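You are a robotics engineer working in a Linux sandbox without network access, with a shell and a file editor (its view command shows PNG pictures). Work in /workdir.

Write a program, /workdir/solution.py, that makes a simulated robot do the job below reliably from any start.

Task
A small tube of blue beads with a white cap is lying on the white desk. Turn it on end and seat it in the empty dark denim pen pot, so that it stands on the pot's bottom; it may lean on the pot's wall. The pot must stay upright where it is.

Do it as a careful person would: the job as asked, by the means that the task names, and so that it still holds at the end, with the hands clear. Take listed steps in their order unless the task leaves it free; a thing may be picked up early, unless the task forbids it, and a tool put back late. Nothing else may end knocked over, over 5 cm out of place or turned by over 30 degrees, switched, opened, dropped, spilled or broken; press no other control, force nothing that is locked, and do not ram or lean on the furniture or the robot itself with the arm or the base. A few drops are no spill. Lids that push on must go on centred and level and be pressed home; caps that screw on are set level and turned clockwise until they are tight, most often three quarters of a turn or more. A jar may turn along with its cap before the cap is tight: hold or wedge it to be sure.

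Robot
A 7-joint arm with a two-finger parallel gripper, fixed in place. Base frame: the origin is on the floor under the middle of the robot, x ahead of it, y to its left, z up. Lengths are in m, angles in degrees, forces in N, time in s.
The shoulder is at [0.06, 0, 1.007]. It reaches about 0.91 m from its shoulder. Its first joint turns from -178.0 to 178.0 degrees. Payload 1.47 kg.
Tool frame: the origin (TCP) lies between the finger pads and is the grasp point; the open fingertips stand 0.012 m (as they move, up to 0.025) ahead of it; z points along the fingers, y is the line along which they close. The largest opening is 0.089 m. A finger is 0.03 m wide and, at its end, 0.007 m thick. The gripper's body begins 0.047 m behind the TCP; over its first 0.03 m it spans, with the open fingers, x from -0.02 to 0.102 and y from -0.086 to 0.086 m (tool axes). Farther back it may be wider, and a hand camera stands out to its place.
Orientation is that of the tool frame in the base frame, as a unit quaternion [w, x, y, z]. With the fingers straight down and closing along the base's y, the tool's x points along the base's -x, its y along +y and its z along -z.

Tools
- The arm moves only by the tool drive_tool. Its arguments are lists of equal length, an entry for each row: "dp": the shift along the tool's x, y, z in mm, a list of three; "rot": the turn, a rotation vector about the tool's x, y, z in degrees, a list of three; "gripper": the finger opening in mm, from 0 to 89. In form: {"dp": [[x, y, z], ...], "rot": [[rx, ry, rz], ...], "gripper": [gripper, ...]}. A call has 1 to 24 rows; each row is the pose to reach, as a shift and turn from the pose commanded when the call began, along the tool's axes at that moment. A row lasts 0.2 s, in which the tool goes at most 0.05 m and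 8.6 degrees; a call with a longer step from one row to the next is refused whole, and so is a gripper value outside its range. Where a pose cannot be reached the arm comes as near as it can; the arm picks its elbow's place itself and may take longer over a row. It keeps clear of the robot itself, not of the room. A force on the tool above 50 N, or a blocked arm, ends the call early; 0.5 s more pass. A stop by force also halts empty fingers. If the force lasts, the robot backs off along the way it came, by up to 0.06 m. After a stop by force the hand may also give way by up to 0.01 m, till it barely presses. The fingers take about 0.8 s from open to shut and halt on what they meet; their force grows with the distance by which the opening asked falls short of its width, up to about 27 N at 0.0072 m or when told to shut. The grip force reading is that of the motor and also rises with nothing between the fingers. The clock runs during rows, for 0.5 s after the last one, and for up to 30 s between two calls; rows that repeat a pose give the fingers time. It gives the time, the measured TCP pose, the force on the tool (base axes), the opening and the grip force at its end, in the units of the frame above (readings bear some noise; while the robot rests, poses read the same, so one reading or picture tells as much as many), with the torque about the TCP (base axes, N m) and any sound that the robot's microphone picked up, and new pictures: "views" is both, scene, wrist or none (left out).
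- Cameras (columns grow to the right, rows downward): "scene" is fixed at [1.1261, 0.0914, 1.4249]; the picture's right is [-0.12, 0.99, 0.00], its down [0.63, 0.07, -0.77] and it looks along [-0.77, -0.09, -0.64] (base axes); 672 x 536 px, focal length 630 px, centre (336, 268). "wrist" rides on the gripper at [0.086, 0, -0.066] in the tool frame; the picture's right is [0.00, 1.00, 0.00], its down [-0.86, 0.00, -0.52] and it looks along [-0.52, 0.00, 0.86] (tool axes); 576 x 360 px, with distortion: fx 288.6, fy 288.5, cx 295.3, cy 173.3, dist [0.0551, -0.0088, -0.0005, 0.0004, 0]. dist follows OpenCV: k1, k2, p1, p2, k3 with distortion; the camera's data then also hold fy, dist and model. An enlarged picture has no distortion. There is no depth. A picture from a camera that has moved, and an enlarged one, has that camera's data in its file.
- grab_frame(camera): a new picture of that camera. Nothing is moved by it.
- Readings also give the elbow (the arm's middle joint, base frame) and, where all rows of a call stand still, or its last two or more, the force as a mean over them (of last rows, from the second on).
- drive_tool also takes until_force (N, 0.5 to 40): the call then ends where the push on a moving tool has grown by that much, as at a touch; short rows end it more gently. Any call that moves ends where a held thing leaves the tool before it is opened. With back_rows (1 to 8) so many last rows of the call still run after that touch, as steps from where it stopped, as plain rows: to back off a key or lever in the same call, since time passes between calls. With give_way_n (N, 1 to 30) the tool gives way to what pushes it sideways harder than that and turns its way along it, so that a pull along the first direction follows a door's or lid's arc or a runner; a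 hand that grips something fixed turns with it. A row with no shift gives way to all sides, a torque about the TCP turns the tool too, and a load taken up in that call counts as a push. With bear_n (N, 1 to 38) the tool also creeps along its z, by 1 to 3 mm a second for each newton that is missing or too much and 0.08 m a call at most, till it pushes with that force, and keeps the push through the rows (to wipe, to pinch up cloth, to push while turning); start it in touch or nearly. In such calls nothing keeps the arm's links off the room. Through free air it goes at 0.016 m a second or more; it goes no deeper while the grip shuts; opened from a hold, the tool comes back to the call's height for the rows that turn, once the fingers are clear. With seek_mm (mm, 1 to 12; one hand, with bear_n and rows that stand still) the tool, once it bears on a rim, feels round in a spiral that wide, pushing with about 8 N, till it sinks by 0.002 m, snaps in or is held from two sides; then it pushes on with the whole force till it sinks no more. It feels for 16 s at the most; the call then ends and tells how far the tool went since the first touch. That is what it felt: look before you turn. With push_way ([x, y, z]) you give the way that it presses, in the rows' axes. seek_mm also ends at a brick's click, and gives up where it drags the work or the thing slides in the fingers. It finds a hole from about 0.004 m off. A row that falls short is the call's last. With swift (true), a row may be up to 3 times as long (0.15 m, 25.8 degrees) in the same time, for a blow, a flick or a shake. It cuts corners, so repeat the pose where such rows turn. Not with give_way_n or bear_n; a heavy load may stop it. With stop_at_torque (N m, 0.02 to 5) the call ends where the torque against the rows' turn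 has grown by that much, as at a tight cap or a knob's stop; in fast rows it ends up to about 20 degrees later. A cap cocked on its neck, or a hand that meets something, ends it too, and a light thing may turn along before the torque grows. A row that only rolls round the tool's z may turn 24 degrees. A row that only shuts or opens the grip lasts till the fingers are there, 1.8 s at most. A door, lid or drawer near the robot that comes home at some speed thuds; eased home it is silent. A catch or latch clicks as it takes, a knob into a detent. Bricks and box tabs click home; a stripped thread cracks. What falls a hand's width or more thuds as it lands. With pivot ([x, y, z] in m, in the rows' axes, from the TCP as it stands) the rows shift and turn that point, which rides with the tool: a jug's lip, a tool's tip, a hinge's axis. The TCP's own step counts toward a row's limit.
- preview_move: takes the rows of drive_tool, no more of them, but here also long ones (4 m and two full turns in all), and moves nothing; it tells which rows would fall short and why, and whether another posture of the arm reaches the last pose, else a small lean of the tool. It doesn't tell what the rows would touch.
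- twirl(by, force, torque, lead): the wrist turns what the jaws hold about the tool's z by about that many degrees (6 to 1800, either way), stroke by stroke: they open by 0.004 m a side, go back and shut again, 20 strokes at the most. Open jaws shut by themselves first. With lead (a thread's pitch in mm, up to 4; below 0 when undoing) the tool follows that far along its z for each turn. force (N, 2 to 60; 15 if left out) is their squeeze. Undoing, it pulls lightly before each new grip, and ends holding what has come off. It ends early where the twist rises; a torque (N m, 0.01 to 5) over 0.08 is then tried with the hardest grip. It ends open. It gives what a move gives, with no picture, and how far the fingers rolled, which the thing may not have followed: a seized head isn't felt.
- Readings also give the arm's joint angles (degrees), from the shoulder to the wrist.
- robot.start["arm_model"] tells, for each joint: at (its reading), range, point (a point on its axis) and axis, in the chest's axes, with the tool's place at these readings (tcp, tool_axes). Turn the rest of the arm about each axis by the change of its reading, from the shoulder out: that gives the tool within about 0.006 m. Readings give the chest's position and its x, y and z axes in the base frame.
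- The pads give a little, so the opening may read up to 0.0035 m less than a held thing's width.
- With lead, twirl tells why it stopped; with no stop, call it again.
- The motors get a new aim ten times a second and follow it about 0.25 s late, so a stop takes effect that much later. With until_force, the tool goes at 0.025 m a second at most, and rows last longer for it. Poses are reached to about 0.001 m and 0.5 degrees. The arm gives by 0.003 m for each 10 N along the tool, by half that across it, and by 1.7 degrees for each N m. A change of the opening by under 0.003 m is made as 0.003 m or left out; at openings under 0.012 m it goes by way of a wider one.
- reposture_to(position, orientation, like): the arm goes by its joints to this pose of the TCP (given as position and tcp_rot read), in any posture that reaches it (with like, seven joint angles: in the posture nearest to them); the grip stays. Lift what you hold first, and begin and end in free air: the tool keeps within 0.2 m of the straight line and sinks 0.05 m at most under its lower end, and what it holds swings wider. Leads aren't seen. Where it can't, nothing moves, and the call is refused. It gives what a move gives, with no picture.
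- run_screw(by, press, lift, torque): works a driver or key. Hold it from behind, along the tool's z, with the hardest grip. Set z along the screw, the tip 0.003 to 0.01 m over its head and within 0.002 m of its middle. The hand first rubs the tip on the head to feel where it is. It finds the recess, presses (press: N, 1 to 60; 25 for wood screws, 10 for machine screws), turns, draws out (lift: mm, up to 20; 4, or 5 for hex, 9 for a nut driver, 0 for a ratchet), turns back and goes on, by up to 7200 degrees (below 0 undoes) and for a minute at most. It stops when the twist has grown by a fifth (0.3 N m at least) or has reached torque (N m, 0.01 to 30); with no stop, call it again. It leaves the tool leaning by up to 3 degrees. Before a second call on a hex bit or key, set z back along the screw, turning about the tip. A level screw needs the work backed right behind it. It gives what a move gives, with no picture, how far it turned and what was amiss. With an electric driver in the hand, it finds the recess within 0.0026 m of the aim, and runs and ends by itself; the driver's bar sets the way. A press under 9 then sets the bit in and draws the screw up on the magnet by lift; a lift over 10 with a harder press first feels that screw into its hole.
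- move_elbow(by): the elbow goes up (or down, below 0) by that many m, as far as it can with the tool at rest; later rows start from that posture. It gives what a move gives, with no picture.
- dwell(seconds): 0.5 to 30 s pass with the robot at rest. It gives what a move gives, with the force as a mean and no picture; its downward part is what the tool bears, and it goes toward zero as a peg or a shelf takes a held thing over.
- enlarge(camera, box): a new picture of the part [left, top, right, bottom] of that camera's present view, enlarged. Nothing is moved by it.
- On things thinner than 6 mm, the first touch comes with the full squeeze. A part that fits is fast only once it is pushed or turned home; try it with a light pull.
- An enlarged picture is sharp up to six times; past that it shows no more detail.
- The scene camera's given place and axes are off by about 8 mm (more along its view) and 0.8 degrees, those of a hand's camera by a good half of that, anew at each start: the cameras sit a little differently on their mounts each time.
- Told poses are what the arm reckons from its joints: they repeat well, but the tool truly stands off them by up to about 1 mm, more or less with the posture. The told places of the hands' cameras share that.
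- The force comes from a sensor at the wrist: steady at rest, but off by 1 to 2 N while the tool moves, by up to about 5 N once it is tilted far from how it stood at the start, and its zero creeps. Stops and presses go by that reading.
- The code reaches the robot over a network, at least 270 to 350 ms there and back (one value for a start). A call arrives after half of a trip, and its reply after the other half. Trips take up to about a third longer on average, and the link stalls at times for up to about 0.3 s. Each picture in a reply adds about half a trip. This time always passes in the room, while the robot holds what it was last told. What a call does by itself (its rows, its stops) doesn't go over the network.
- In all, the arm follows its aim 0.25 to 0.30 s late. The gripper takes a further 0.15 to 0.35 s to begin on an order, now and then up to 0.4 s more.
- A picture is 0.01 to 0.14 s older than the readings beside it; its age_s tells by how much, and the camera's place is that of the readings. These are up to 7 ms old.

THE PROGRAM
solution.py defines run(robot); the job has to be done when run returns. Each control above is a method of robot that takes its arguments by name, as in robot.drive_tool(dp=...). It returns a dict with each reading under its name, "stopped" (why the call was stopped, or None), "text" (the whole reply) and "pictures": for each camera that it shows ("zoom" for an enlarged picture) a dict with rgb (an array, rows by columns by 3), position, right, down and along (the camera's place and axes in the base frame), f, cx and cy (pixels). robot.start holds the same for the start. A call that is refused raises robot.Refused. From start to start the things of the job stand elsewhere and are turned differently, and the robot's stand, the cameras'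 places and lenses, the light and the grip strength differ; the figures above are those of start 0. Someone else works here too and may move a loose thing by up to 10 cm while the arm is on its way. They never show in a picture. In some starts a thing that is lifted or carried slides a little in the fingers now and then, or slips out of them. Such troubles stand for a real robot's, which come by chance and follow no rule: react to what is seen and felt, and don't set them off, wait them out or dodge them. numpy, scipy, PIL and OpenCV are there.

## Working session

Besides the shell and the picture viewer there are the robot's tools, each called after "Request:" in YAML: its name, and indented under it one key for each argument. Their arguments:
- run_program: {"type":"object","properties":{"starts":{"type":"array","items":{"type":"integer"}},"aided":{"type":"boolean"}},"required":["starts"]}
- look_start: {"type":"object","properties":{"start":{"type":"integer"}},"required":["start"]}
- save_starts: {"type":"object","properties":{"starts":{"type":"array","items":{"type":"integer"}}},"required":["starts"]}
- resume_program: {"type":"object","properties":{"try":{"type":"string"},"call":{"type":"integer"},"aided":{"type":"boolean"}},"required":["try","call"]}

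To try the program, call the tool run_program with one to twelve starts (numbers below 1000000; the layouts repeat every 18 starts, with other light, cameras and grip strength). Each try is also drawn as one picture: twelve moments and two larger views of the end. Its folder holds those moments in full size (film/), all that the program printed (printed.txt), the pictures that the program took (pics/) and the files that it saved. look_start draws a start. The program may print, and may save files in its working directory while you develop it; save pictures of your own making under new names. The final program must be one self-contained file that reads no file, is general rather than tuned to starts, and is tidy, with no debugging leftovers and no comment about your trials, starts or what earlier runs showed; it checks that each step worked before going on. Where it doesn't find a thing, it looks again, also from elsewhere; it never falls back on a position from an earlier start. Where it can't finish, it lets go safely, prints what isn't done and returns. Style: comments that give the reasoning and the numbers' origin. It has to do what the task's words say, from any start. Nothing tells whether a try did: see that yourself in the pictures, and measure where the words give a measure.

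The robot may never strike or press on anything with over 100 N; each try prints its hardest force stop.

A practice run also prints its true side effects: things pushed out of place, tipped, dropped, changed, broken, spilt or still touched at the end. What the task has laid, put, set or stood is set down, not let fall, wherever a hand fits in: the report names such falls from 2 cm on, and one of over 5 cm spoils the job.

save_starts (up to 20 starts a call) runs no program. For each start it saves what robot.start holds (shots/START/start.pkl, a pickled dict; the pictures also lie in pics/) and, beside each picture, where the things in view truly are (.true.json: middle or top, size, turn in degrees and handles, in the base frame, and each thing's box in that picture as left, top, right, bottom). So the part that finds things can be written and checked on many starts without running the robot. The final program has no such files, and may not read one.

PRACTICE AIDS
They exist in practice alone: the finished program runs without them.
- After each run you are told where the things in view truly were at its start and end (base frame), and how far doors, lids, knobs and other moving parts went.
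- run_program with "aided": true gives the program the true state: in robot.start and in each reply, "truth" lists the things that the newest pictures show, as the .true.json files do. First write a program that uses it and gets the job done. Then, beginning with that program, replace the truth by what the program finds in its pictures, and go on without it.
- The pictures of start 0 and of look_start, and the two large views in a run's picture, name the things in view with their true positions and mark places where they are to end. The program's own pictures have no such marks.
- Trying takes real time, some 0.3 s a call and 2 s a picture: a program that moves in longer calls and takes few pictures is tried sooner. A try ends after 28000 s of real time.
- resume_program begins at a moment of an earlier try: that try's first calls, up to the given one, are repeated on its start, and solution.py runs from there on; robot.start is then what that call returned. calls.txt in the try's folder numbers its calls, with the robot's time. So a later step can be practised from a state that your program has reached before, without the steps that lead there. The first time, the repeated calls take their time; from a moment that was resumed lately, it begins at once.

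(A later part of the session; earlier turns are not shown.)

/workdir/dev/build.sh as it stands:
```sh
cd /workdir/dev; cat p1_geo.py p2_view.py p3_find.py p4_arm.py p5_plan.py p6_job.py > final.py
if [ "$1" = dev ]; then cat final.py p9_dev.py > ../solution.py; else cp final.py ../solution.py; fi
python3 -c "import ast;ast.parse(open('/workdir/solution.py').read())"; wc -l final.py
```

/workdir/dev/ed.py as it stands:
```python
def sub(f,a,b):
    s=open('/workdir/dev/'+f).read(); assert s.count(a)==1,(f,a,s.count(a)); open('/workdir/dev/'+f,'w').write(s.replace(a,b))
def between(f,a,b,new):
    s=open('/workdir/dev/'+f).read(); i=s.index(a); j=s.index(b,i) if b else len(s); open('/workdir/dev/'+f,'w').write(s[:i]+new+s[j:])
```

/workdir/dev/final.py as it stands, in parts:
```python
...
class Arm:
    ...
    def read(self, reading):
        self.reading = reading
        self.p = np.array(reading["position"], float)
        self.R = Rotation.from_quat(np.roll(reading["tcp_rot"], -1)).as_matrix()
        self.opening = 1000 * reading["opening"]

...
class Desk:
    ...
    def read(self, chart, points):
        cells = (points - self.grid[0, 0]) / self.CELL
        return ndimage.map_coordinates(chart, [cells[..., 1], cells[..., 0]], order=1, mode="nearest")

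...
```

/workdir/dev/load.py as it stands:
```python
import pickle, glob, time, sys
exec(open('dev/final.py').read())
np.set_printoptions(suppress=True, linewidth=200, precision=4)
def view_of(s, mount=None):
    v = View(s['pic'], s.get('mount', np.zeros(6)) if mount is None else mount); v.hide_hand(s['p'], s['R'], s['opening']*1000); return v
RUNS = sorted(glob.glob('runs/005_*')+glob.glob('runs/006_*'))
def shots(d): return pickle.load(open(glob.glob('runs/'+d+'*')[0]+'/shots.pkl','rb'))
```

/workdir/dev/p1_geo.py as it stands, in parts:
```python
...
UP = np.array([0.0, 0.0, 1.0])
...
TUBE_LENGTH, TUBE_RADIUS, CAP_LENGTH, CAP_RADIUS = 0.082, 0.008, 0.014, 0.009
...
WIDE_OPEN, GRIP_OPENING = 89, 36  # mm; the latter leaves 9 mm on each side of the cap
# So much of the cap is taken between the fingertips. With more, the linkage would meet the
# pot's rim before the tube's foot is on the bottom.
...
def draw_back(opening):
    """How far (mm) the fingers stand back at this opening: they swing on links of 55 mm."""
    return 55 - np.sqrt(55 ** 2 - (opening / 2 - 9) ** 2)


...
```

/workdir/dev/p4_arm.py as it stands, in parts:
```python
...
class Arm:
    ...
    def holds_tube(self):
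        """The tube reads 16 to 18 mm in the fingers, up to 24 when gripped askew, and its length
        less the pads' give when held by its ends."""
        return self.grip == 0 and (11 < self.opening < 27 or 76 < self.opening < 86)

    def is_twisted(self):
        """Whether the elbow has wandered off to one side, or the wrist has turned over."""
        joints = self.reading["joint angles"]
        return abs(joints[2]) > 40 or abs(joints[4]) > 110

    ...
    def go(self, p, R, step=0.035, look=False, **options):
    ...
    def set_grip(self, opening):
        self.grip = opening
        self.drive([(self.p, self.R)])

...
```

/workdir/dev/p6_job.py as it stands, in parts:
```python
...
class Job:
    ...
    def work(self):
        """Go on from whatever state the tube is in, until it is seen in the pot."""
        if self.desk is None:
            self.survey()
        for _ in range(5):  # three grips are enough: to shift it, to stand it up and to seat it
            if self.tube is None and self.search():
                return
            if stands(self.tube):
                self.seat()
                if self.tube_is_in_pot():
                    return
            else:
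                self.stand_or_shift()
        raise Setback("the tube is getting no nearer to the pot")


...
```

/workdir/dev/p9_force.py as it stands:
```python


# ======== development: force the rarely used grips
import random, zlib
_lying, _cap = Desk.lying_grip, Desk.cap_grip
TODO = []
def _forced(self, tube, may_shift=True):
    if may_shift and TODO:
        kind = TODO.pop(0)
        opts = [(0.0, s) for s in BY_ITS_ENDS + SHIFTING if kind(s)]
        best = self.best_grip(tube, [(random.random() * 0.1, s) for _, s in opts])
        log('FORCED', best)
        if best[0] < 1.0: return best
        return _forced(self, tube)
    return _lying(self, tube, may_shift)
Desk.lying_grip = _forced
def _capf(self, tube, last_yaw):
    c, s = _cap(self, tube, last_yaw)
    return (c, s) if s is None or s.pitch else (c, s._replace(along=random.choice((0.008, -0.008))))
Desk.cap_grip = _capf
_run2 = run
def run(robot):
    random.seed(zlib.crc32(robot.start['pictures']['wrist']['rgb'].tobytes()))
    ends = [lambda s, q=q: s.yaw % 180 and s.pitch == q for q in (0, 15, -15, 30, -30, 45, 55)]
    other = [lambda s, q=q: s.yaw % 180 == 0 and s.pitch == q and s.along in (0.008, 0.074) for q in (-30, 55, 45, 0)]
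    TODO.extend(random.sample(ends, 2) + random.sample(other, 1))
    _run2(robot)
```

Request:
run_program:
  starts: [1,5,6,12,15,17]
  aided: true

```text
start 1: the program ran to its end; ended at 200 s after 78 calls; force stops 0; side effects: none; picture: runs/017_start1/film.png
truly, at the start (base frame, m): tube of seed beads middle [0.527, 0.528, 0.751], turned 31.0 degrees; denim pen pot middle [0.513, 0.417, 0.805], turned -25.0 degrees
truly, at the end (base frame, m): tube of seed beads middle [0.509, 0.413, 0.787], turned -47.0 degrees; denim pen pot middle [0.513, 0.417, 0.805], turned -25.0 degrees; desk mat middle [0.594, 0.484, 0.741], turned -43.0 degrees; mouse middle [0.684, 0.301, 0.759], turned -30.0 degrees; laptop lid middle [0.707, 0.602, 0.767], turned to -0.0 degrees (shut 0.0, open 105.0); laptop middle [0.707, 0.601, 0.75], turned -47.0 degrees
truly, parts that move: laptop lid turns from 0 (shut) to 105 (open) degrees: -0 at the start, -0 to -0 on the way, -0 at the end; printer output tray slides from 0 (shut) to 85 (open) mm: 75 at the start, 75 to 75 on the way, 75 at the end
Setback: the tube is not where it was.
The tube is in the pot.

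start 5: the program ran to its end; ended at 203 s after 86 calls; force stops 0; side effects: none; picture: runs/017_start5/film.png
truly, at the start (base frame, m): tube of seed beads middle [0.404, 0.483, 0.751], turned 31.0 degrees; denim pen pot middle [0.494, 0.373, 0.805], turned -24.0 degrees
truly, at the end (base frame, m): tube of seed beads middle [0.499, 0.379, 0.787], turned 131.0 degrees; denim pen pot middle [0.494, 0.373, 0.805], turned -24.0 degrees; desk mat middle [0.558, 0.449, 0.741], turned -43.0 degrees; mouse middle [0.649, 0.266, 0.759], turned -30.0 degrees; laptop lid middle [0.672, 0.566, 0.767], turned to -0.0 degrees (shut 0.0, open 105.0); laptop middle [0.672, 0.566, 0.75], turned -47.0 degrees
truly, parts that move: laptop lid turns from 0 (shut) to 105 (open) degrees: -0 at the start, -0 to -0 on the way, -0 at the end; printer output tray slides from 0 (shut) to 85 (open) mm: 75 at the start, 75 to 75 on the way, 75 at the end
The tube is in the pot.

start 6: the program ran to its end; ended at 191 s after 77 calls; force stops 0; side effects: none; picture: runs/017_start6/film.png
truly, at the start (base frame, m): tube of seed beads middle [0.49, 0.535, 0.751], turned 24.0 degrees; denim pen pot middle [0.568, 0.378, 0.805], turned -132.0 degrees
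truly, at the end (base frame, m): tube of seed beads middle [0.575, 0.384, 0.787], turned -53.0 degrees; denim pen pot middle [0.568, 0.378, 0.805], turned -132.0 degrees; mouse middle [0.684, 0.301, 0.759], turned -30.0 degrees; desk mat middle [0.594, 0.484, 0.741], turned -44.0 degrees; laptop lid middle [0.707, 0.601, 0.767], turned to -0.0 degrees (shut 0.0, open 105.0); laptop middle [0.707, 0.601, 0.75], turned -47.0 degrees; printer output tray middle [0.76, 0.095, 0.761], slid to 0.075 (shut 0.0, open 0.085)
truly, parts that move: laptop lid turns from 0 (shut) to 105 (open) degrees: -0 at the start, -0 to -0 on the way, -0 at the end; extension board switch turns from -7 (shut) to 7 (open) degrees: 7 at the start, 7 to 7 on the way, 7 at the end; stapler arm turns from 0 (shut) to 7 (open) degrees: -0 at the start, -0 to -0 on the way, -0 at the end; printer output tray slides from 0 (shut) to 85 (open) mm: 75 at the start, 75 to 75 on the way, 75 at the end
Setback: the tube is not where it was.
The tube is in the pot.

start 12: the program ran to its end; ended at 206 s after 87 calls; force stops 0; side effects: none; picture: runs/017_start12/film.png
truly, at the start (base frame, m): tube of seed beads middle [0.75, 0.046, 0.751], turned 30.0 degrees; denim pen pot middle [0.731, -0.08, 0.805], turned 13.0 degrees
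truly, at the end (base frame, m): tube of seed beads middle [0.723, -0.079, 0.787], turned -97.0 degrees; denim pen pot middle [0.731, -0.08, 0.805], turned 13.0 degrees; desk mat middle [0.762, -0.028, 0.741], turned -89.0 degrees; mouse middle [0.697, -0.221, 0.759], turned -75.0 degrees; laptop lid middle [0.925, -0.025, 0.767], turned to -0.0 degrees (shut 0.0, open 105.0); laptop middle [0.925, -0.025, 0.75], turned -92.0 degrees; printer power key middle [0.798, -0.47, 0.884], slid to -0.0 (shut 0.0, open 0.003)
truly, parts that move: laptop lid turns from 0 (shut) to 105 (open) degrees: -0 at the start, -0 to -0 on the way, -0 at the end; printer output tray slides from 0 (shut) to 85 (open) mm: 75 at the start, 75 to 75 on the way, 75 at the end; printer power key slides from 0 (shut) to 3 (open) mm: -0 at the start, -0 to -0 on the way, -0 at the end; extension board switch turns from -7 (shut) to 7 (open) degrees: 7 at the start, 7 to 7 on the way, 7 at the end; printer copy key slides from 0 (shut) to 3 (open) mm: -0 at the start, -0 to -0 on the way, -0 at the end
The tube is in the pot.

start 15: the program ran to its end; ended at 226 s after 92 calls; force stops 0; side effects: none; picture: runs/017_start15/film.png
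truly, at the start (base frame, m): tube of seed beads middle [0.494, 0.427, 0.751], turned 111.0 degrees; denim pen pot middle [0.567, 0.341, 0.805], turned 117.0 degrees
truly, at the end (base frame, m): tube of seed beads middle [0.574, 0.345, 0.787], turned 124.0 degrees; denim pen pot middle [0.567, 0.341, 0.805], turned 117.0 degrees; desk mat middle [0.594, 0.413, 0.741], turned -43.0 degrees; mouse middle [0.684, 0.231, 0.759], turned -30.0 degrees; laptop lid middle [0.707, 0.531, 0.767], turned to -0.0 degrees (shut 0.0, open 105.0); laptop middle [0.707, 0.531, 0.75], turned -47.0 degrees
truly, parts that move: laptop lid turns from 0 (shut) to 105 (open) degrees: -0 at the start, -0 to -0 on the way, -0 at the end; printer output tray slides from 0 (shut) to 85 (open) mm: 75 at the start, 75 to 75 on the way, 75 at the end; extension board switch turns from -7 (shut) to 7 (open) degrees: 7 at the start, 7 to 7 on the way, 7 at the end; printer power key slides from 0 (shut) to 3 (open) mm: -0 at the start, -0 to -0 on the way, -0 at the end
Setback: the tube is not where it was.
The tube is in the pot.

start 17: the program ran to its end; ended at 256 s after 105 calls; force stops 0; side effects: none; picture: runs/017_start17/film.png
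truly, at the start (base frame, m): tube of seed beads middle [0.325, 0.571, 0.751], turned 23.0 degrees; denim pen pot middle [0.471, 0.52, 0.805], turned 176.0 degrees
truly, at the end (base frame, m): tube of seed beads middle [0.477, 0.525, 0.787], turned -38.0 degrees; denim pen pot middle [0.471, 0.52, 0.805], turned 176.0 degrees; desk mat middle [0.594, 0.484, 0.741], turned -43.0 degrees; laptop cord middle [0.469, 0.733, 0.747]; laptop lid middle [0.707, 0.602, 0.767], turned to -0.0 degrees (shut 0.0, open 105.0); laptop middle [0.707, 0.601, 0.75], turned -47.0 degrees; mouse middle [0.684, 0.301, 0.759], turned -30.0 degrees
truly, parts that move: laptop lid turns from 0 (shut) to 105 (open) degrees: -0 at the start, -0 to -0 on the way, -0 at the end; stapler arm turns from 0 (shut) to 7 (open) degrees: -0 at the start, -0 to -0 on the way, -0 at the end; printer output tray slides from 0 (shut) to 85 (open) mm: 75 at the start, 75 to 75 on the way, 75 at the end; printer power key slides from 0 (shut) to 3 (open) mm: -0 at the start, -0 to -0 on the way, -0 at the end; printer copy key slides from 0 (shut) to 3 (open) mm: -0 at the start, -0 to -0 on the way, -0 at the end; extension board switch turns from -7 (shut) to 7 (open) degrees: 7 at the start, 7 to 7 on the way, 7 at the end
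The tube is in the pot.
```

```bash
cd /workdir && for r in 1 5 6 12 15 17; do echo == $r; grep "^TAKE\|^LOWER\|! \|touch True" runs/017_start$r/log.txt | grep -v "take:" | sed 's/ held .*//; s/ at \[.*//; s/  touch True lowest /   z/' | tr '\n' '|' | sed 's/TAKE/\nTAKE/g' | cut -c1-150; echo; done
```

```text
== 1
   ! check_tube: the tube is not where it was|   z0.7411|
TAKE (0.0, -30.0, -10.0, 0.074) open 16.1|   z0.7445|LOWER err -2.2|   z0.7411|
TAKE (180.0, 45.0, 0.0, 0.055) open 16.1|   z0.7730|LOWER err -1.5|
TAKE (92.397, 0.0, 0.0, -0.008) open 16.1|   z0.8164|LOWER err -0.9|

== 5
   z0.7418|
TAKE (-90.0, 30.0, 0.0, 0.041) open 82.0|   z0.7428|LOWER err -0.0|   z0.7416|
TAKE (180.0, 45.0, 0.0, 0.008) open 16.0|   z0.7421|LOWER err -0.3|   z0.7415|
TAKE (180.0, 45.0, 0.0, 0.055) open 16.0|   z0.7732|LOWER err -1.0|
TAKE (126.758, 0.0, 0.0, 0.008) open 16.0|   z0.8178|LOWER err -1.1|

== 6
   ! check_tube: the tube is not where it was|   z0.7407|
TAKE (180.0, 55.0, 20.0, 0.008) open 18.9|   z0.7522|LOWER err 1.2|   z0.7415|
TAKE (180.0, 45.0, 0.0, 0.055) open 15.9|   z0.7728|LOWER err -1.5|
TAKE (81.262, 0.0, 0.0, 0.008) open 15.9|   z0.8157|LOWER err -1.3|

== 12
   z0.7421|
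TAKE (-90.0, 0.0, 0.0, 0.041) open 83.2|   z0.7445|LOWER err 0.5|   z0.7410|
TAKE (0.0, -30.0, 20.0, 0.074) open 17.5|   z0.7512|LOWER err 0.2|   z0.7419|
TAKE (180.0, 45.0, 0.0, 0.055) open 15.8|   z0.7767|LOWER err 2.5|
TAKE (50.303, 0.0, 0.0, -0.008) open 15.8|   z0.8173|LOWER err -0.8|

== 15
   z0.7412|
TAKE (90.0, 45.0, 0.0, 0.041) open 82.1|   z0.7434|LOWER err -0.3|   ! check_tube: the tube is not where it was|   z0.7404|
TAKE (180.0, 55.0, 10.0, 0.074) open 16.0|   z0.7447|LOWER err -2.9|   z0.7411|
TAKE (180.0, 45.0, 0.0, 0.055) open 16.0|   z0.7757|LOWER err 0.5|
TAKE (122.054, 0.0, 0.0, 0.008) open 16.0|   z0.8181|LOWER err 0.2|

== 17
   z0.7401|
TAKE (-90.0, 45.0, 0.0, 0.041) open 81.9|   z0.7449|LOWER err 1.2|   z0.7414|
TAKE (90.0, 0.0, 0.0, 0.041) open 81.9|   z0.7426|LOWER err -1.7|   z0.7410|
TAKE (180.0, 0.0, 20.0, 0.074) open 17.9|   z0.7521|LOWER err -0.3|   z0.7416|
TAKE (180.0, 45.0, 0.0, 0.055) open 16.1|   z0.7719|LOWER err -1.5|
TAKE (115.477, 0.0, 0.0, 0.008) open 16.4|   z0.8157|LOWER err -1.2|
```

```bash
cd /workdir && for r in 1 6 15; do echo == $r; grep "SURVEY\|FORCED\|LETGO\|SEARCH\|! check" runs/017_start$r/log.txt | sed 's/mount.*tube \[/tube [/' | cut -c1-140 | grep -B3 -A1 "! check"; done; python3 - <<'E'
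exec(open('dev/load.py').read())
cells=[]
for run in ('017_start1','017_start6','017_start15'):
    run=run+'/'
    S=pickle.load(open('runs/'+run+'shots.pkl','rb')); L=open('runs/'+run+'log.txt').read().split('\n')
    i=[k for k,l in enumerate(L) if '! check' in l][0]
    k=int([m for m in L[:i] if m.startswith('  view')][-1].split()[1])
    v=view_of(S[k]); im=np.clip(v.rgb*1.15*(1-0.3*v.hidden[...,None]),0,255).astype(np.uint8)[...,::-1].copy(); cells.append(im)
cv2.imwrite('pics/sh.png',cv2.resize(np.hstack(cells),None,fx=0.8,fy=0.8))
E
```

```text
== 1
SURVEY desk 0.7432 tube [0.5268 0.5275 0.7522] yaw 122 z 0.00 sc 0.90 ERR [-0.2 -0.5  1.2] cpu 12.4
FORCED (np.float64(0.6855624959996838), Style(yaw=-90, pitch=0, roll=0, along=0.041))
   ! check_tube: the tube is not where it was
SEARCH False [0.5619 0.4887 0.7522] yaw 123 z 0.00 sc 0.84  ERR [-0.1 -0.3  1.2] cpu 1.2
== 6
SURVEY desk 0.7433 tube [0.4892 0.5346 0.7523] yaw 114 z 0.00 sc 0.94 ERR [-0.8 -0.4  1.3] cpu 12.1
FORCED (inf, None)
FORCED (np.float64(0.09680694982138069), Style(yaw=-90, pitch=45, roll=0, along=0.041))
   ! check_tube: the tube is not where it was
SEARCH False [0.4692 0.4678 0.7523] yaw 113 z 0.00 sc 0.83  ERR [-0.8 -0.2  1.3] cpu 1.0
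== 15
FORCED (0.038274943567295674, Style(yaw=90, pitch=45, roll=0, along=0.041))
LETGO [0.4744 0.4308 0.7521] yaw -164 z 0.00 sc 1.00
FORCED (0.07639103099317399, Style(yaw=90, pitch=30, roll=0, along=0.041))
   ! check_tube: the tube is not where it was
SEARCH False [0.4931 0.3752 0.7512] yaw -165 z 0.00 sc 0.81  ERR [ 1.1 -0.8  0.2] cpu 0.8
```

View /workdir/pics/sh.png

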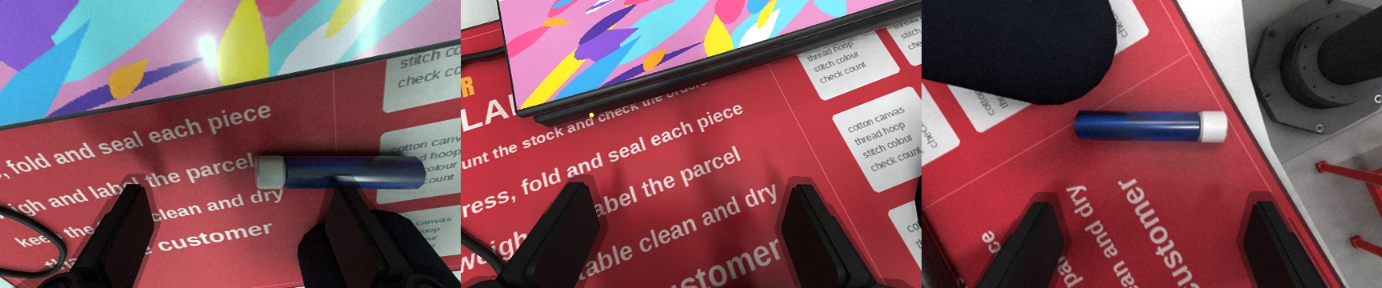

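```bash
cd /workdir && bash dev/build.sh && awk 'length>104' solution.py; grep -n "def take" -A58 solution.py | cut -d- -f2- | cut -c1-130; sed -n '/choosing grips and places/,/^def signed/p' solution.py
```

```text
1162 final.py
992:    def take(self, style):
        """Grip the tube, looking at the pot from above and at the tube from close by."""
        if style is None:
            raise NotFound("no grip on the tube is within reach")
        arm, desk = self.arm, self.desk
        self.last_place = self.tube.centre
        pose = desk.grip_pose(self.tube, style)
        desk.failed.append(pose)  # struck off again once the grip has worked
        opening = opening_for(self.tube, pose[1])
        by_ends = opening == WIDE_OPEN

        def present_pose():
            p, R = desk.grip_pose(self.tube, style)
            if pot_gap(p + hand_points(opening) @ R.T, desk.pot) < 0.001:
                raise Setback("the pot is in the hand's way")
            return p, R

        arm.grip = opening
        self.travel(*pose)
        self.follow_pot(self.view())
        p, R = present_pose()
        arm.go_gently(*eased(p + 0.022 * UP, R), look=True)  # the fingertips just above the tube
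        self.check_tube()
        p, R = present_pose()
        arm.go_gently(*eased(p + 0.020 * UP, R))
        if stands(self.tube):
            arm.go_gently(p, R)
        else:
            # The tube is thin, so the fingers feel for the desk and close 1 mm above it.
            arm.go_gently(p + 0.007 * UP, R)
            if not arm.touch_down(0.015):
                raise Setback("the fingers found no desk under the tube")
            # What lies under a finger can only make the desk feel higher, so a lower height is
            # the truer one. The arm runs on by 1 mm after the touch.
            sunk = np.clip(p[2] - arm.p[2] - 0.001, 0, 0.004) * UP
            desk.pot, self.tube = desk.pot - sunk, self.tube._replace(centre=self.tube.centre - sunk)
            advance = draw_back(opening) - draw_back(1000 * TUBE_LENGTH) if by_ends else 0
            arm.go(arm.p + 0.001 * UP - advance / 1000 * R[:, 2], R)
        arm.set_grip(0)
        if not arm.holds_tube():
            arm.set_grip(opening)
            raise Setback("the fingers missed the tube")
        desk.failed.pop()
        # Closing has centred the tube between the pads and squared it to them.
        self.held = Tube((self.tube.centre - arm.p) @ arm.R * [1, 0, 1],
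                         unit(self.tube.axis @ arm.R * ([0, 1, 0] if by_ends else [1, 0, 1])), 1.0)
        self.taken_at, self.tube = (arm.p, arm.R), None

    def lower(self, p, R):
        """Lower the held tube till it bears, which it should with the hand at this pose. It may
        have slid down in the fingers, so the last 15 mm are felt."""
        self.arm.go_gently(*eased(p + 0.015 * UP, R))
        if not self.arm.touch_down(0.025):
            raise Setback("the tube found nothing to rest on")

    def let_go(self):
        """Open on the desk and draw the fingers off the tube."""
        arm = self.arm
        tube = Tube(arm.p + arm.R @ self.held.centre, arm.R @ self.held.axis, 1.0)
# ---------------------------------------------------------------- choosing grips and places

# A way to grip. For a lying tube, yaw is the camera's side counted from the cap's end, and along
# the distance from the foot; for a standing one, yaw is an azimuth and along is how far the cap
# is off the pads' middle.
Style = namedtuple("Style", "yaw pitch roll along")

# Slanted, with the camera toward the foot: swung through 90 degrees, the tube then stands with
# the hand slanted the other way. Some 55 mm from the foot, the camera clears the desk by 40 mm.
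STANDING_UP = [Style(180, 45, roll, along) for roll in (0, 7, -7) for along in (0.055, 0.062, 0.048)]
# The pitch is limited by the camera and by the box on the hand's back, which near the desk.
SHIFTING = [Style(*each) for each in itertools.product(
    (180, 0), (0, 15, -15, 30, -30, 45, 55), (0, 10, -10, 20, -20),
    (0.041, 0.026, 0.056, 0.008, 0.074))]
# For a tube so close alongside something that no finger fits in between. The wide open hand
# spans its length with only 3 mm to spare at each end, so this is the last choice.
BY_ITS_ENDS = [Style(yaw, pitch, 0, TUBE_LENGTH / 2)
               for yaw in (90, -90) for pitch in (0, 15, -15, 30, -30, 45, 55)]


def stands(tube):
    return tube.axis[2] > 0.7


def opening_for(tube, R):
    """The opening (mm) with which the hand, turned like this, goes round the tube."""
    return WIDE_OPEN if abs(tube.axis @ R[:, 1]) > 0.7 else GRIP_OPENING


def signed_distance(inside, cell):
```

```bash
cd /workdir && python3 - <<'E'
exec(open('dev/ed.py').read())
sub('p5_plan.py',"# The pitch is limited by the camera and by the box on the hand's back, which near the desk.",
 "# Past these pitches the camera, or the box on the hand's back, would come down on the desk.")
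sub('p1_geo.py',"# So much of the cap is taken","""# 9 mm short of the tube's length gives the full squeeze on its ends. Shut any farther, empty
# fingers would swing forward into the desk.
END_SQUEEZE = 73
# So much of the cap is taken""")
between('p4_arm.py','        """The tube reads 16 to 18 mm',"    def is_twisted",'''        """The tube reads 16 to 18 mm in the fingers, up to 24 when gripped askew, and 82 lengthwise."""
        if self.grip == END_SQUEEZE:
            return self.opening > END_SQUEEZE + 4
        return self.grip == 0 and 11 < self.opening < 27

''')
sub('p6_job.py',"""            advance = draw_back(opening) - draw_back(1000 * TUBE_LENGTH) if by_ends else 0
            arm.go(arm.p + 0.001 * UP - advance / 1000 * R[:, 2], R)
        arm.set_grip(0)
""","""            # Wide open fingers swing forward as they close, so they start that much farther back.
            advance = draw_back(opening) - draw_back(1000 * TUBE_LENGTH) if by_ends else 0
            arm.go(arm.p + 0.001 * UP - advance / 1000 * R[:, 2], R)
        arm.set_grip(END_SQUEEZE if by_ends else 0)
""")
E
bash dev/build.sh dev; sed 's/random.sample(ends, 2) + random.sample(other, 1)/random.sample(ends, 4)/' dev/p9_force.py >> solution.py; sed -i 's/for _ in range(5):  # three/for _ in range(9):  # three/' solution.py
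```

```text
1167 final.py
```

Request:
run_program:
  starts: [9,13]
  aided: true

```text
start 9: the program ran to its end; ended at 295 s after 124 calls; force stops 0; side effects: none; picture: runs/018_start9/film.png
truly, at the start (base frame, m): tube of seed beads middle [0.358, 0.481, 0.751], turned -14.0 degrees; denim pen pot middle [0.52, 0.428, 0.805], turned 95.0 degrees
truly, at the end (base frame, m): tube of seed beads middle [0.513, 0.423, 0.787], turned -47.0 degrees; denim pen pot middle [0.52, 0.428, 0.805], turned 95.0 degrees; desk mat middle [0.558, 0.449, 0.741], turned -43.0 degrees; mouse middle [0.649, 0.266, 0.759], turned -30.0 degrees; laptop lid middle [0.672, 0.566, 0.767], turned to -0.0 degrees (shut 0.0, open 105.0); laptop middle [0.672, 0.566, 0.75], turned -47.0 degrees; laptop cord middle [0.434, 0.698, 0.747]
truly, parts that move: laptop lid turns from 0 (shut) to 105 (open) degrees: -0 at the start, -0 to -0 on the way, -0 at the end; stapler arm turns from 0 (shut) to 7 (open) degrees: -0 at the start, -0 to -0 on the way, -0 at the end; printer output tray slides from 0 (shut) to 85 (open) mm: 75 at the start, 75 to 75 on the way, 75 at the end
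The tube is in the pot.

start 13: the program ran to its end; ended at 167 s after 68 calls; force stops 0; side effects: none; picture: runs/018_start13/film.png
truly, at the start (base frame, m): tube of seed beads middle [0.448, 0.413, 0.751], turned -140.0 degrees; denim pen pot middle [0.631, 0.334, 0.805], turned -127.0 degrees
truly, at the end (base frame, m): tube of seed beads middle [0.638, 0.338, 0.787], turned 120.0 degrees; denim pen pot middle [0.631, 0.334, 0.805], turned -127.0 degrees; mouse middle [0.684, 0.231, 0.759], turned -30.0 degrees; desk mat middle [0.594, 0.413, 0.741], turned -43.0 degrees; laptop lid middle [0.707, 0.531, 0.767], turned to -0.0 degrees (shut 0.0, open 105.0); laptop middle [0.707, 0.531, 0.75], turned -47.0 degrees; printer output tray middle [0.76, 0.025, 0.761], slid to 0.075 (shut 0.0, open 0.085)
truly, parts that move: laptop lid turns from 0 (shut) to 105 (open) degrees: -0 at the start, -0 to -0 on the way, -0 at the end; printer power key slides from 0 (shut) to 3 (open) mm: -0 at the start, -0 to -0 on the way, -0 at the end; printer output tray slides from 0 (shut) to 85 (open) mm: 75 at the start, 75 to 75 on the way, 75 at the end; stapler arm turns from 0 (shut) to 7 (open) degrees: -0 at the start, -0 to -0 on the way, -0 at the end
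The tube is in the pot.
```

```bash
cd /workdir && for r in 9 13; do echo == $r; grep "^TAKE\|^LOWER\|! \|touch True" runs/018_start$r/log.txt | grep -v "take:" | sed 's/ held .*//; s/ at \[.*//; s/  touch True lowest /   z/' | tr '\n' '|' | sed 's/TAKE/\nTAKE/g' | cut -c1-150; echo; done; bash dev/build.sh; awk 'length>104' solution.py
```

```text
== 9
   z0.7407|
TAKE (-90.0, 45.0, 0.0, 0.041) open 82.1|   z0.7422|LOWER err -1.2|   z0.7418|
TAKE (90.0, -15.0, 0.0, 0.041) open 82.1|   z0.7429|LOWER err -1.2|   z0.7420|
TAKE (-90.0, 15.0, 0.0, 0.041) open 82.5|   z0.7433|LOWER err -1.2|   z0.7415|
TAKE (-90.0, 55.0, 0.0, 0.041) open 82.1|   z0.7429|LOWER err -1.0|   z0.7416|
TAKE (180.0, 45.0, 0.0, 0.048) open 16.0|   z0.7661|LOWER err -1.8|
TAKE (86.186, 0.0, 0.0, -0.008) open 16.0|   z0.8170|LOWER err -1.4|

== 13
   z0.7415|
TAKE (90.0, -30.0, 0.0, 0.041) open 82.3|   z0.7431|LOWER err -1.2|   z0.7413|
TAKE (180.0, 45.0, 0.0, 0.062) open 16.1|   z0.7801|LOWER err -1.2|
TAKE (116.544, 0.0, 0.0, 0.008) open 16.1|   z0.8174|LOWER err -1.0|

1167 final.py
```

Request:
run_program:
  starts: [18000,19801,21602,23403,25204,27005,28806,30607,32408]

```text
start 18000: the program ran to its end; ended at 120 s after 45 calls; force stops 0; side effects: none; picture: runs/019_start18000/film.png
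truly, at the start (base frame, m): tube of seed beads middle [0.68, 0.065, 0.751], turned 95.0 degrees; denim pen pot middle [0.686, -0.085, 0.805], turned 82.0 degrees
truly, at the end (base frame, m): tube of seed beads middle [0.687, -0.086, 0.787], turned -98.0 degrees; denim pen pot middle [0.686, -0.085, 0.805], turned 82.0 degrees; mouse middle [0.697, -0.221, 0.759], turned -75.0 degrees; desk mat middle [0.762, -0.028, 0.741], turned -89.0 degrees; laptop lid middle [0.925, -0.025, 0.767], turned to -0.0 degrees (shut 0.0, open 105.0); laptop middle [0.925, -0.025, 0.75], turned -92.0 degrees; printer output tray middle [0.605, -0.421, 0.761], slid to 0.075 (shut 0.0, open 0.085); printer power key middle [0.798, -0.47, 0.884], slid to -0.0 (shut 0.0, open 0.003)
truly, parts that move: laptop lid turns from 0 (shut) to 105 (open) degrees: -0 at the start, -0 to -0 on the way, -0 at the end; printer output tray slides from 0 (shut) to 85 (open) mm: 75 at the start, 75 to 75 on the way, 75 at the end; printer power key slides from 0 (shut) to 3 (open) mm: -0 at the start, -0 to -0 on the way, -0 at the end; printer copy key slides from 0 (shut) to 3 (open) mm: -0 at the start, -0 to -0 on the way, -0 at the end
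The tube is in the pot.

start 19801: the program ran to its end; ended at 200 s after 73 calls; force stops 0; side effects: none; picture: runs/019_start19801/film.png
truly, at the start (base frame, m): tube of seed beads middle [0.528, 0.528, 0.751], turned 31.0 degrees; denim pen pot middle [0.513, 0.417, 0.805], turned -25.0 degrees
truly, at the end (base frame, m): tube of seed beads middle [0.513, 0.418, 0.787], turned -47.0 degrees; denim pen pot middle [0.513, 0.417, 0.805], turned -25.0 degrees; desk mat middle [0.594, 0.484, 0.741], turned -43.0 degrees; mouse middle [0.684, 0.301, 0.759], turned -30.0 degrees; laptop lid middle [0.707, 0.601, 0.767], turned to -0.0 degrees (shut 0.0, open 105.0); laptop middle [0.707, 0.601, 0.75], turned -47.0 degrees
truly, parts that move: laptop lid turns from 0 (shut) to 105 (open) degrees: -0 at the start, -0 to -0 on the way, -0 at the end; printer output tray slides from 0 (shut) to 85 (open) mm: 75 at the start, 75 to 75 on the way, 75 at the end; extension board switch turns from -7 (shut) to 7 (open) degrees: 7 at the start, 7 to 7 on the way, 7 at the end; printer power key slides from 0 (shut) to 3 (open) mm: -0 at the start, -0 to -0 on the way, -0 at the end; printer copy key slides from 0 (shut) to 3 (open) mm: -0 at the start, -0 to -0 on the way, -0 at the end; stapler arm turns from 0 (shut) to 7 (open) degrees: -0 at the start, -0 to -0 on the way, -0 at the end
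Setback: the tube is not where it was.
The tube is in the pot.

start 21602: the program ran to its end; ended at 146 s after 54 calls; force stops 0; side effects: none; picture: runs/019_start21602/film.png
truly, at the start (base frame, m): tube of seed beads middle [0.506, 0.557, 0.751], turned 70.0 degrees; denim pen pot middle [0.593, 0.446, 0.805], turned 40.0 degrees
truly, at the end (base frame, m): tube of seed beads middle [0.594, 0.447, 0.787], turned -50.0 degrees; denim pen pot middle [0.593, 0.446, 0.805], turned 40.0 degrees; desk mat middle [0.594, 0.484, 0.741], turned -44.0 degrees; mouse middle [0.684, 0.301, 0.759], turned -30.0 degrees; laptop lid middle [0.707, 0.601, 0.767], turned to -0.0 degrees (shut 0.0, open 105.0); laptop middle [0.707, 0.601, 0.75], turned -47.0 degrees; laptop cord middle [0.47, 0.733, 0.747]
truly, parts that move: laptop lid turns from 0 (shut) to 105 (open) degrees: -0 at the start, -0 to -0 on the way, -0 at the end; stapler arm turns from 0 (shut) to 7 (open) degrees: -0 at the start, -0 to -0 on the way, -0 at the end; extension board switch turns from -7 (shut) to 7 (open) degrees: 7 at the start, 7 to 7 on the way, 7 at the end; printer output tray slides from 0 (shut) to 85 (open) mm: 75 at the start, 75 to 75 on the way, 75 at the end
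Setback: the tube is not where it was.
The tube is in the pot.

start 23403: the program ran to its end; ended at 172 s after 64 calls; force stops 0; side effects: none; picture: runs/019_start23403/film.png
truly, at the start (base frame, m): tube of seed beads middle [0.336, 0.578, 0.751], turned -127.0 degrees; denim pen pot middle [0.495, 0.439, 0.805], turned -172.0 degrees
truly, at the end (base frame, m): tube of seed beads middle [0.494, 0.438, 0.787], turned -44.0 degrees; denim pen pot middle [0.495, 0.439, 0.805], turned -172.0 degrees; desk mat middle [0.594, 0.484, 0.741], turned -43.0 degrees; mouse middle [0.684, 0.301, 0.759], turned -30.0 degrees; laptop lid middle [0.707, 0.602, 0.767], turned to -0.0 degrees (shut 0.0, open 105.0); laptop middle [0.707, 0.601, 0.75], turned -47.0 degrees; laptop cord middle [0.469, 0.733, 0.747]
truly, parts that move: stapler arm turns from 0 (shut) to 7 (open) degrees: -0 at the start, -0 to -0 on the way, -0 at the end; laptop lid turns from 0 (shut) to 105 (open) degrees: -0 at the start, -0 to -0 on the way, -0 at the end
The tube is in the pot.

start 25204: the program ran to its end; ended at 166 s after 63 calls; force stops 0; side effects: none; picture: runs/019_start25204/film.png
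truly, at the start (base frame, m): tube of seed beads middle [0.482, 0.48, 0.751], turned -70.0 degrees; denim pen pot middle [0.578, 0.371, 0.805], turned 146.0 degrees
truly, at the end (base frame, m): tube of seed beads middle [0.579, 0.372, 0.787], turned -54.0 degrees; denim pen pot middle [0.578, 0.371, 0.805], turned 146.0 degrees; mouse middle [0.649, 0.266, 0.759], turned -30.0 degrees; desk mat middle [0.558, 0.449, 0.741], turned -43.0 degrees; laptop lid middle [0.672, 0.566, 0.767], turned to -0.0 degrees (shut 0.0, open 105.0); laptop middle [0.672, 0.566, 0.75], turned -47.0 degrees; printer output tray middle [0.725, 0.06, 0.761], slid to 0.075 (shut 0.0, open 0.085)
truly, parts that move: laptop lid turns from 0 (shut) to 105 (open) degrees: -0 at the start, -0 to -0 on the way, -0 at the end; printer output tray slides from 0 (shut) to 85 (open) mm: 75 at the start, 75 to 75 on the way, 75 at the end; extension board switch turns from -7 (shut) to 7 (open) degrees: 7 at the start, 7 to 7 on the way, 7 at the end; stapler arm turns from 0 (shut) to 7 (open) degrees: -0 at the start, -0 to -0 on the way, -0 at the end
The tube is in the pot.

start 27005: the program ran to its end; ended at 115 s after 45 calls; force stops 0; side effects: none; picture: runs/019_start27005/film.png
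truly, at the start (base frame, m): tube of seed beads middle [0.404, 0.483, 0.751], turned 31.0 degrees; denim pen pot middle [0.494, 0.373, 0.805], turned -24.0 degrees
truly, at the end (base frame, m): tube of seed beads middle [0.495, 0.373, 0.787], turned -50.0 degrees; denim pen pot middle [0.494, 0.373, 0.805], turned -24.0 degrees; desk mat middle [0.558, 0.449, 0.741], turned -43.0 degrees; mouse middle [0.649, 0.266, 0.759], turned -30.0 degrees; laptop lid middle [0.672, 0.566, 0.767], turned to -0.0 degrees (shut 0.0, open 105.0); laptop middle [0.672, 0.566, 0.75], turned -47.0 degrees
truly, parts that move: laptop lid turns from 0 (shut) to 105 (open) degrees: -0 at the start, -0 to -0 on the way, -0 at the end; stapler arm turns from 0 (shut) to 7 (open) degrees: -0 at the start, -0 to -0 on the way, -0 at the end; printer output tray slides from 0 (shut) to 85 (open) mm: 75 at the start, 75 to 75 on the way, 75 at the end
The tube is in the pot.

start 28806: the program ran to its end; ended at 171 s after 64 calls; force stops 0; side effects: none; picture: runs/019_start28806/film.png
truly, at the start (base frame, m): tube of seed beads middle [0.489, 0.535, 0.751], turned 24.0 degrees; denim pen pot middle [0.568, 0.379, 0.805], turned -132.0 degrees
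truly, at the end (base frame, m): tube of seed beads middle [0.568, 0.38, 0.787], turned -53.0 degrees; denim pen pot middle [0.568, 0.379, 0.805], turned -132.0 degrees; mouse middle [0.684, 0.301, 0.759], turned -30.0 degrees; desk mat middle [0.594, 0.484, 0.741], turned -43.0 degrees; laptop lid middle [0.707, 0.602, 0.767], turned to -0.0 degrees (shut 0.0, open 105.0); laptop middle [0.707, 0.601, 0.75], turned -47.0 degrees; printer output tray middle [0.76, 0.095, 0.761], slid to 0.075 (shut 0.0, open 0.085)
truly, parts that move: laptop lid turns from 0 (shut) to 105 (open) degrees: -0 at the start, -0 to -0 on the way, -0 at the end; extension board switch turns from -7 (shut) to 7 (open) degrees: 7 at the start, 7 to 7 on the way, 7 at the end; stapler arm turns from 0 (shut) to 7 (open) degrees: -0 at the start, -0 to -0 on the way, -0 at the end; printer output tray slides from 0 (shut) to 85 (open) mm: 75 at the start, 75 to 75 on the way, 75 at the end
The tube is in the pot.

start 30607: the program ran to its end; ended at 120 s after 45 calls; force stops 0; side effects: none; picture: runs/019_start30607/film.png
truly, at the start (base frame, m): tube of seed beads middle [0.445, 0.514, 0.751], turned 34.0 degrees; denim pen pot middle [0.52, 0.422, 0.805], turned -56.0 degrees
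truly, at the end (base frame, m): tube of seed beads middle [0.522, 0.423, 0.787], turned -48.0 degrees; denim pen pot middle [0.52, 0.422, 0.805], turned -56.0 degrees; desk mat middle [0.594, 0.484, 0.741], turned -43.0 degrees; mouse middle [0.684, 0.301, 0.759], turned -30.0 degrees; laptop lid middle [0.707, 0.602, 0.767], turned to -0.0 degrees (shut 0.0, open 105.0); laptop middle [0.707, 0.601, 0.75], turned -47.0 degrees; laptop cord middle [0.469, 0.733, 0.747]
truly, parts that move: laptop lid turns from 0 (shut) to 105 (open) degrees: -0 at the start, -0 to -0 on the way, -0 at the end; stapler arm turns from 0 (shut) to 7 (open) degrees: -0 at the start, -0 to -0 on the way, -0 at the end; printer output tray slides from 0 (shut) to 85 (open) mm: 75 at the start, 75 to 75 on the way, 75 at the end
The tube is in the pot.

start 32408: the program ran to its end; ended at 144 s after 56 calls; force stops 0; side effects: none; picture: runs/019_start32408/film.png
truly, at the start (base frame, m): tube of seed beads middle [0.503, 0.452, 0.751], turned 51.0 degrees; denim pen pot middle [0.604, 0.412, 0.805], turned 51.0 degrees
truly, at the end (base frame, m): tube of seed beads middle [0.604, 0.413, 0.787], turned -53.0 degrees; denim pen pot middle [0.604, 0.412, 0.805], turned 51.0 degrees; desk mat middle [0.664, 0.484, 0.741], turned -43.0 degrees; mouse middle [0.755, 0.302, 0.759], turned -30.0 degrees; laptop lid middle [0.778, 0.602, 0.767], turned to -0.0 degrees (shut 0.0, open 105.0); laptop middle [0.778, 0.601, 0.75], turned -47.0 degrees
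truly, parts that move: laptop lid turns from 0 (shut) to 105 (open) degrees: -0 at the start, -0 to -0 on the way, -0 at the end; printer output tray slides from 0 (shut) to 85 (open) mm: 75 at the start, 75 to 75 on the way, 75 at the end
Setback: the tube is not where it was.
The tube is in the pot.
```

Request:
run_program:
  starts: [34209,36010,37811,39612,41413,43214,45015,46816,48617]

```text
start 34209: the program ran to its end; ended at 167 s after 63 calls; force stops 0; side effects: none; picture: runs/020_start34209/film.png
truly, at the start (base frame, m): tube of seed beads middle [0.358, 0.481, 0.751], turned -14.0 degrees; denim pen pot middle [0.52, 0.428, 0.805], turned 95.0 degrees
truly, at the end (base frame, m): tube of seed beads middle [0.519, 0.428, 0.787], turned -47.0 degrees; denim pen pot middle [0.52, 0.428, 0.805], turned 95.0 degrees; desk mat middle [0.558, 0.449, 0.741], turned -43.0 degrees; mouse middle [0.649, 0.266, 0.759], turned -30.0 degrees; laptop lid middle [0.672, 0.566, 0.767], turned to -0.0 degrees (shut 0.0, open 105.0); laptop middle [0.672, 0.566, 0.75], turned -47.0 degrees; laptop cord middle [0.434, 0.698, 0.747]
truly, parts that move: laptop lid turns from 0 (shut) to 105 (open) degrees: -0 at the start, -0 to -0 on the way, -0 at the end; stapler arm turns from 0 (shut) to 7 (open) degrees: -0 at the start, -0 to -0 on the way, -0 at the end
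The tube is in the pot.

start 36010: the program ran to its end; ended at 166 s after 63 calls; force stops 0; side effects: none; picture: runs/020_start36010/film.png
truly, at the start (base frame, m): tube of seed beads middle [0.493, 0.465, 0.751], turned -53.0 degrees; denim pen pot middle [0.565, 0.364, 0.805], turned 63.0 degrees; desk mat middle [0.594, 0.484, 0.741], turned -43.0 degrees; mouse middle [0.684, 0.301, 0.759], turned -30.0 degrees
truly, at the end (base frame, m): tube of seed beads middle [0.566, 0.365, 0.787], turned -54.0 degrees; denim pen pot middle [0.565, 0.364, 0.805], turned 63.0 degrees; mouse middle [0.684, 0.301, 0.759], turned -30.0 degrees; desk mat middle [0.594, 0.484, 0.741], turned -43.0 degrees; laptop lid middle [0.707, 0.602, 0.767], turned to -0.0 degrees (shut 0.0, open 105.0); laptop middle [0.707, 0.601, 0.75], turned -47.0 degrees; printer output tray middle [0.76, 0.095, 0.761], slid to 0.075 (shut 0.0, open 0.085)
truly, parts that move: laptop lid turns from 0 (shut) to 105 (open) degrees: -0 at the start, -0 to -0 on the way, -0 at the end; printer output tray slides from 0 (shut) to 85 (open) mm: 75 at the start, 75 to 75 on the way, 75 at the end; extension board switch turns from -7 (shut) to 7 (open) degrees: 7 at the start, 7 to 7 on the way, 7 at the end; stapler arm turns from 0 (shut) to 7 (open) degrees: -0 at the start, -0 to -0 on the way, -0 at the end
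The tube is in the pot.

start 37811: the program ran to its end; ended at 121 s after 46 calls; force stops 0; side effects: none; picture: runs/020_start37811/film.png
truly, at the start (base frame, m): tube of seed beads middle [0.49, 0.421, 0.751], turned 165.0 degrees; denim pen pot middle [0.616, 0.328, 0.805], turned 124.0 degrees
truly, at the end (base frame, m): tube of seed beads middle [0.616, 0.328, 0.787], turned -59.0 degrees; denim pen pot middle [0.616, 0.328, 0.805], turned 124.0 degrees; mouse middle [0.72, 0.266, 0.759], turned -30.0 degrees; desk mat middle [0.629, 0.449, 0.741], turned -43.0 degrees; laptop lid middle [0.743, 0.566, 0.767], turned to -0.0 degrees (shut 0.0, open 105.0); laptop middle [0.742, 0.566, 0.75], turned -47.0 degrees; printer output tray middle [0.796, 0.06, 0.761], slid to 0.075 (shut 0.0, open 0.085)
truly, parts that move: printer output tray slides from 0 (shut) to 85 (open) mm: 75 at the start, 75 to 75 on the way, 75 at the end; laptop lid turns from 0 (shut) to 105 (open) degrees: -0 at the start, -0 to -0 on the way, -0 at the end
The tube is in the pot.

start 39612: the program ran to its end; ended at 144 s after 54 calls; force stops 0; side effects: none; picture: runs/020_start39612/film.png
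truly, at the start (base frame, m): tube of seed beads middle [0.75, 0.046, 0.751], turned 30.0 degrees; denim pen pot middle [0.731, -0.08, 0.805], turned 13.0 degrees
truly, at the end (base frame, m): tube of seed beads middle [0.732, -0.081, 0.787], turned -97.0 degrees; denim pen pot middle [0.731, -0.08, 0.805], turned 13.0 degrees; desk mat middle [0.762, -0.028, 0.741], turned -88.0 degrees; mouse middle [0.697, -0.221, 0.759], turned -75.0 degrees; laptop lid middle [0.925, -0.025, 0.767], turned to -0.0 degrees (shut 0.0, open 105.0); laptop middle [0.925, -0.025, 0.75], turned -92.0 degrees; printer power key middle [0.798, -0.47, 0.884], slid to -0.0 (shut 0.0, open 0.003)
truly, parts that move: laptop lid turns from 0 (shut) to 105 (open) degrees: -0 at the start, -0 to -0 on the way, -0 at the end; printer output tray slides from 0 (shut) to 85 (open) mm: 75 at the start, 75 to 75 on the way, 75 at the end; printer power key slides from 0 (shut) to 3 (open) mm: -0 at the start, -0 to -0 on the way, -0 at the end; extension board switch turns from -7 (shut) to 7 (open) degrees: 7 at the start, 7 to 7 on the way, 7 at the end; printer copy key slides from 0 (shut) to 3 (open) mm: -0 at the start, -0 to -0 on the way, -0 at the end
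Setback: the tube is not where it was.
The tube is in the pot.

start 41413: the program ran to its end; ended at 199 s after 79 calls; force stops 0; side effects: none; picture: runs/020_start41413/film.png
truly, at the start (base frame, m): tube of seed beads middle [0.448, 0.413, 0.751], turned -140.0 degrees; denim pen pot middle [0.631, 0.334, 0.805], turned -127.0 degrees
truly, at the end (base frame, m): tube of seed beads middle [0.63, 0.335, 0.787], turned 121.0 degrees; denim pen pot middle [0.631, 0.334, 0.805], turned -127.0 degrees; mouse middle [0.684, 0.231, 0.759], turned -30.0 degrees; desk mat middle [0.594, 0.413, 0.741], turned -43.0 degrees; laptop lid middle [0.707, 0.531, 0.767], turned to -0.0 degrees (shut 0.0, open 105.0); laptop middle [0.707, 0.531, 0.75], turned -47.0 degrees; printer output tray middle [0.76, 0.025, 0.761], slid to 0.075 (shut 0.0, open 0.085)
truly, parts that move: laptop lid turns from 0 (shut) to 105 (open) degrees: -0 at the start, -0 to -0 on the way, -0 at the end; printer power key slides from 0 (shut) to 3 (open) mm: -0 at the start, -0 to -0 on the way, -0 at the end; printer output tray slides from 0 (shut) to 85 (open) mm: 75 at the start, 75 to 75 on the way, 75 at the end
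Setback: the tube slipped out of the fingers.
Setback: the tube slipped out of the fingers.
The tube is in the pot.

start 43214: the program ran to its end; ended at 116 s after 45 calls; force stops 0; side effects: none; picture: runs/020_start43214/film.png
truly, at the start (base frame, m): tube of seed beads middle [0.372, 0.543, 0.751], turned -179.0 degrees; denim pen pot middle [0.505, 0.445, 0.805], turned 102.0 degrees
truly, at the end (base frame, m): tube of seed beads middle [0.505, 0.445, 0.787], turned -45.0 degrees; denim pen pot middle [0.505, 0.445, 0.805], turned 102.0 degrees; desk mat middle [0.594, 0.484, 0.741], turned -43.0 degrees; mouse middle [0.684, 0.301, 0.759], turned -30.0 degrees; laptop lid middle [0.707, 0.602, 0.767], turned to -0.0 degrees (shut 0.0, open 105.0); laptop middle [0.707, 0.601, 0.75], turned -47.0 degrees; laptop cord middle [0.469, 0.733, 0.747]
truly, parts that move: laptop lid turns from 0 (shut) to 105 (open) degrees: -0 at the start, -0 to -0 on the way, -0 at the end; stapler arm turns from 0 (shut) to 7 (open) degrees: -0 at the start, -0 to -0 on the way, -0 at the end
The tube is in the pot.

start 45015: the program ran to its end; ended at 142 s after 53 calls; force stops 0; side effects: none; picture: runs/020_start45015/film.png
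truly, at the start (base frame, m): tube of seed beads middle [0.494, 0.427, 0.751], turned 111.0 degrees; denim pen pot middle [0.567, 0.341, 0.805], turned 117.0 degrees
truly, at the end (base frame, m): tube of seed beads middle [0.568, 0.342, 0.787], turned 124.0 degrees; denim pen pot middle [0.567, 0.341, 0.805], turned 117.0 degrees; desk mat middle [0.594, 0.413, 0.741], turned -43.0 degrees; mouse middle [0.684, 0.231, 0.759], turned -30.0 degrees; laptop lid middle [0.707, 0.531, 0.767], turned to -0.0 degrees (shut 0.0, open 105.0); laptop middle [0.707, 0.531, 0.75], turned -47.0 degrees
truly, parts that move: laptop lid turns from 0 (shut) to 105 (open) degrees: -0 at the start, -0 to -0 on the way, -0 at the end; printer output tray slides from 0 (shut) to 85 (open) mm: 75 at the start, 75 to 75 on the way, 75 at the end; printer power key slides from 0 (shut) to 3 (open) mm: -0 at the start, -0 to -0 on the way, -0 at the end
Setback: the tube is not where it was.
The tube is in the pot.

start 46816: the program ran to its end; ended at 156 s after 57 calls; force stops 0; side effects: none; picture: runs/020_start46816/film.png
truly, at the start (base frame, m): tube of seed beads middle [0.412, 0.431, 0.751], turned -126.0 degrees; denim pen pot middle [0.503, 0.458, 0.805], turned -47.0 degrees; mouse middle [0.649, 0.266, 0.759], turned -30.0 degrees; desk mat middle [0.558, 0.449, 0.741], turned -43.0 degrees
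truly, at the end (base frame, m): tube of seed beads middle [0.503, 0.457, 0.787], turned -44.0 degrees; denim pen pot middle [0.503, 0.458, 0.805], turned -47.0 degrees; desk mat middle [0.558, 0.449, 0.741], turned -43.0 degrees; laptop lid middle [0.672, 0.566, 0.767], turned to -0.0 degrees (shut 0.0, open 105.0); mouse middle [0.649, 0.266, 0.759], turned -30.0 degrees; laptop middle [0.672, 0.566, 0.75], turned -47.0 degrees; laptop cord middle [0.434, 0.698, 0.747]
truly, parts that move: laptop lid turns from 0 (shut) to 105 (open) degrees: -0 at the start, -0 to -0 on the way, -0 at the end; extension board switch turns from -7 (shut) to 7 (open) degrees: 7 at the start, 7 to 7 on the way, 7 at the end; printer output tray slides from 0 (shut) to 85 (open) mm: 75 at the start, 75 to 75 on the way, 75 at the end; stapler arm turns from 0 (shut) to 7 (open) degrees: -0 at the start, -0 to -0 on the way, -0 at the end
Setback: the tube is not where it was.
The tube is in the pot.

start 48617: the program ran to its end; ended at 170 s after 65 calls; force stops 0; side effects: none; picture: runs/020_start48617/film.png
truly, at the start (base frame, m): tube of seed beads middle [0.325, 0.571, 0.751], turned 23.0 degrees; denim pen pot middle [0.471, 0.52, 0.805], turned 176.0 degrees
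truly, at the end (base frame, m): tube of seed beads middle [0.471, 0.518, 0.787], turned 142.0 degrees; denim pen pot middle [0.471, 0.52, 0.805], turned 176.0 degrees; desk mat middle [0.594, 0.484, 0.741], turned -43.0 degrees; laptop cord middle [0.469, 0.733, 0.747]; laptop lid middle [0.707, 0.602, 0.767], turned to -0.0 degrees (shut 0.0, open 105.0); laptop middle [0.707, 0.601, 0.75], turned -47.0 degrees; mouse middle [0.684, 0.301, 0.759], turned -30.0 degrees
truly, parts that move: laptop lid turns from 0 (shut) to 105 (open) degrees: -0 at the start, -0 to -0 on the way, -0 at the end; stapler arm turns from 0 (shut) to 7 (open) degrees: -0 at the start, -0 to -0 on the way, -0 at the end
The tube is in the pot.
```

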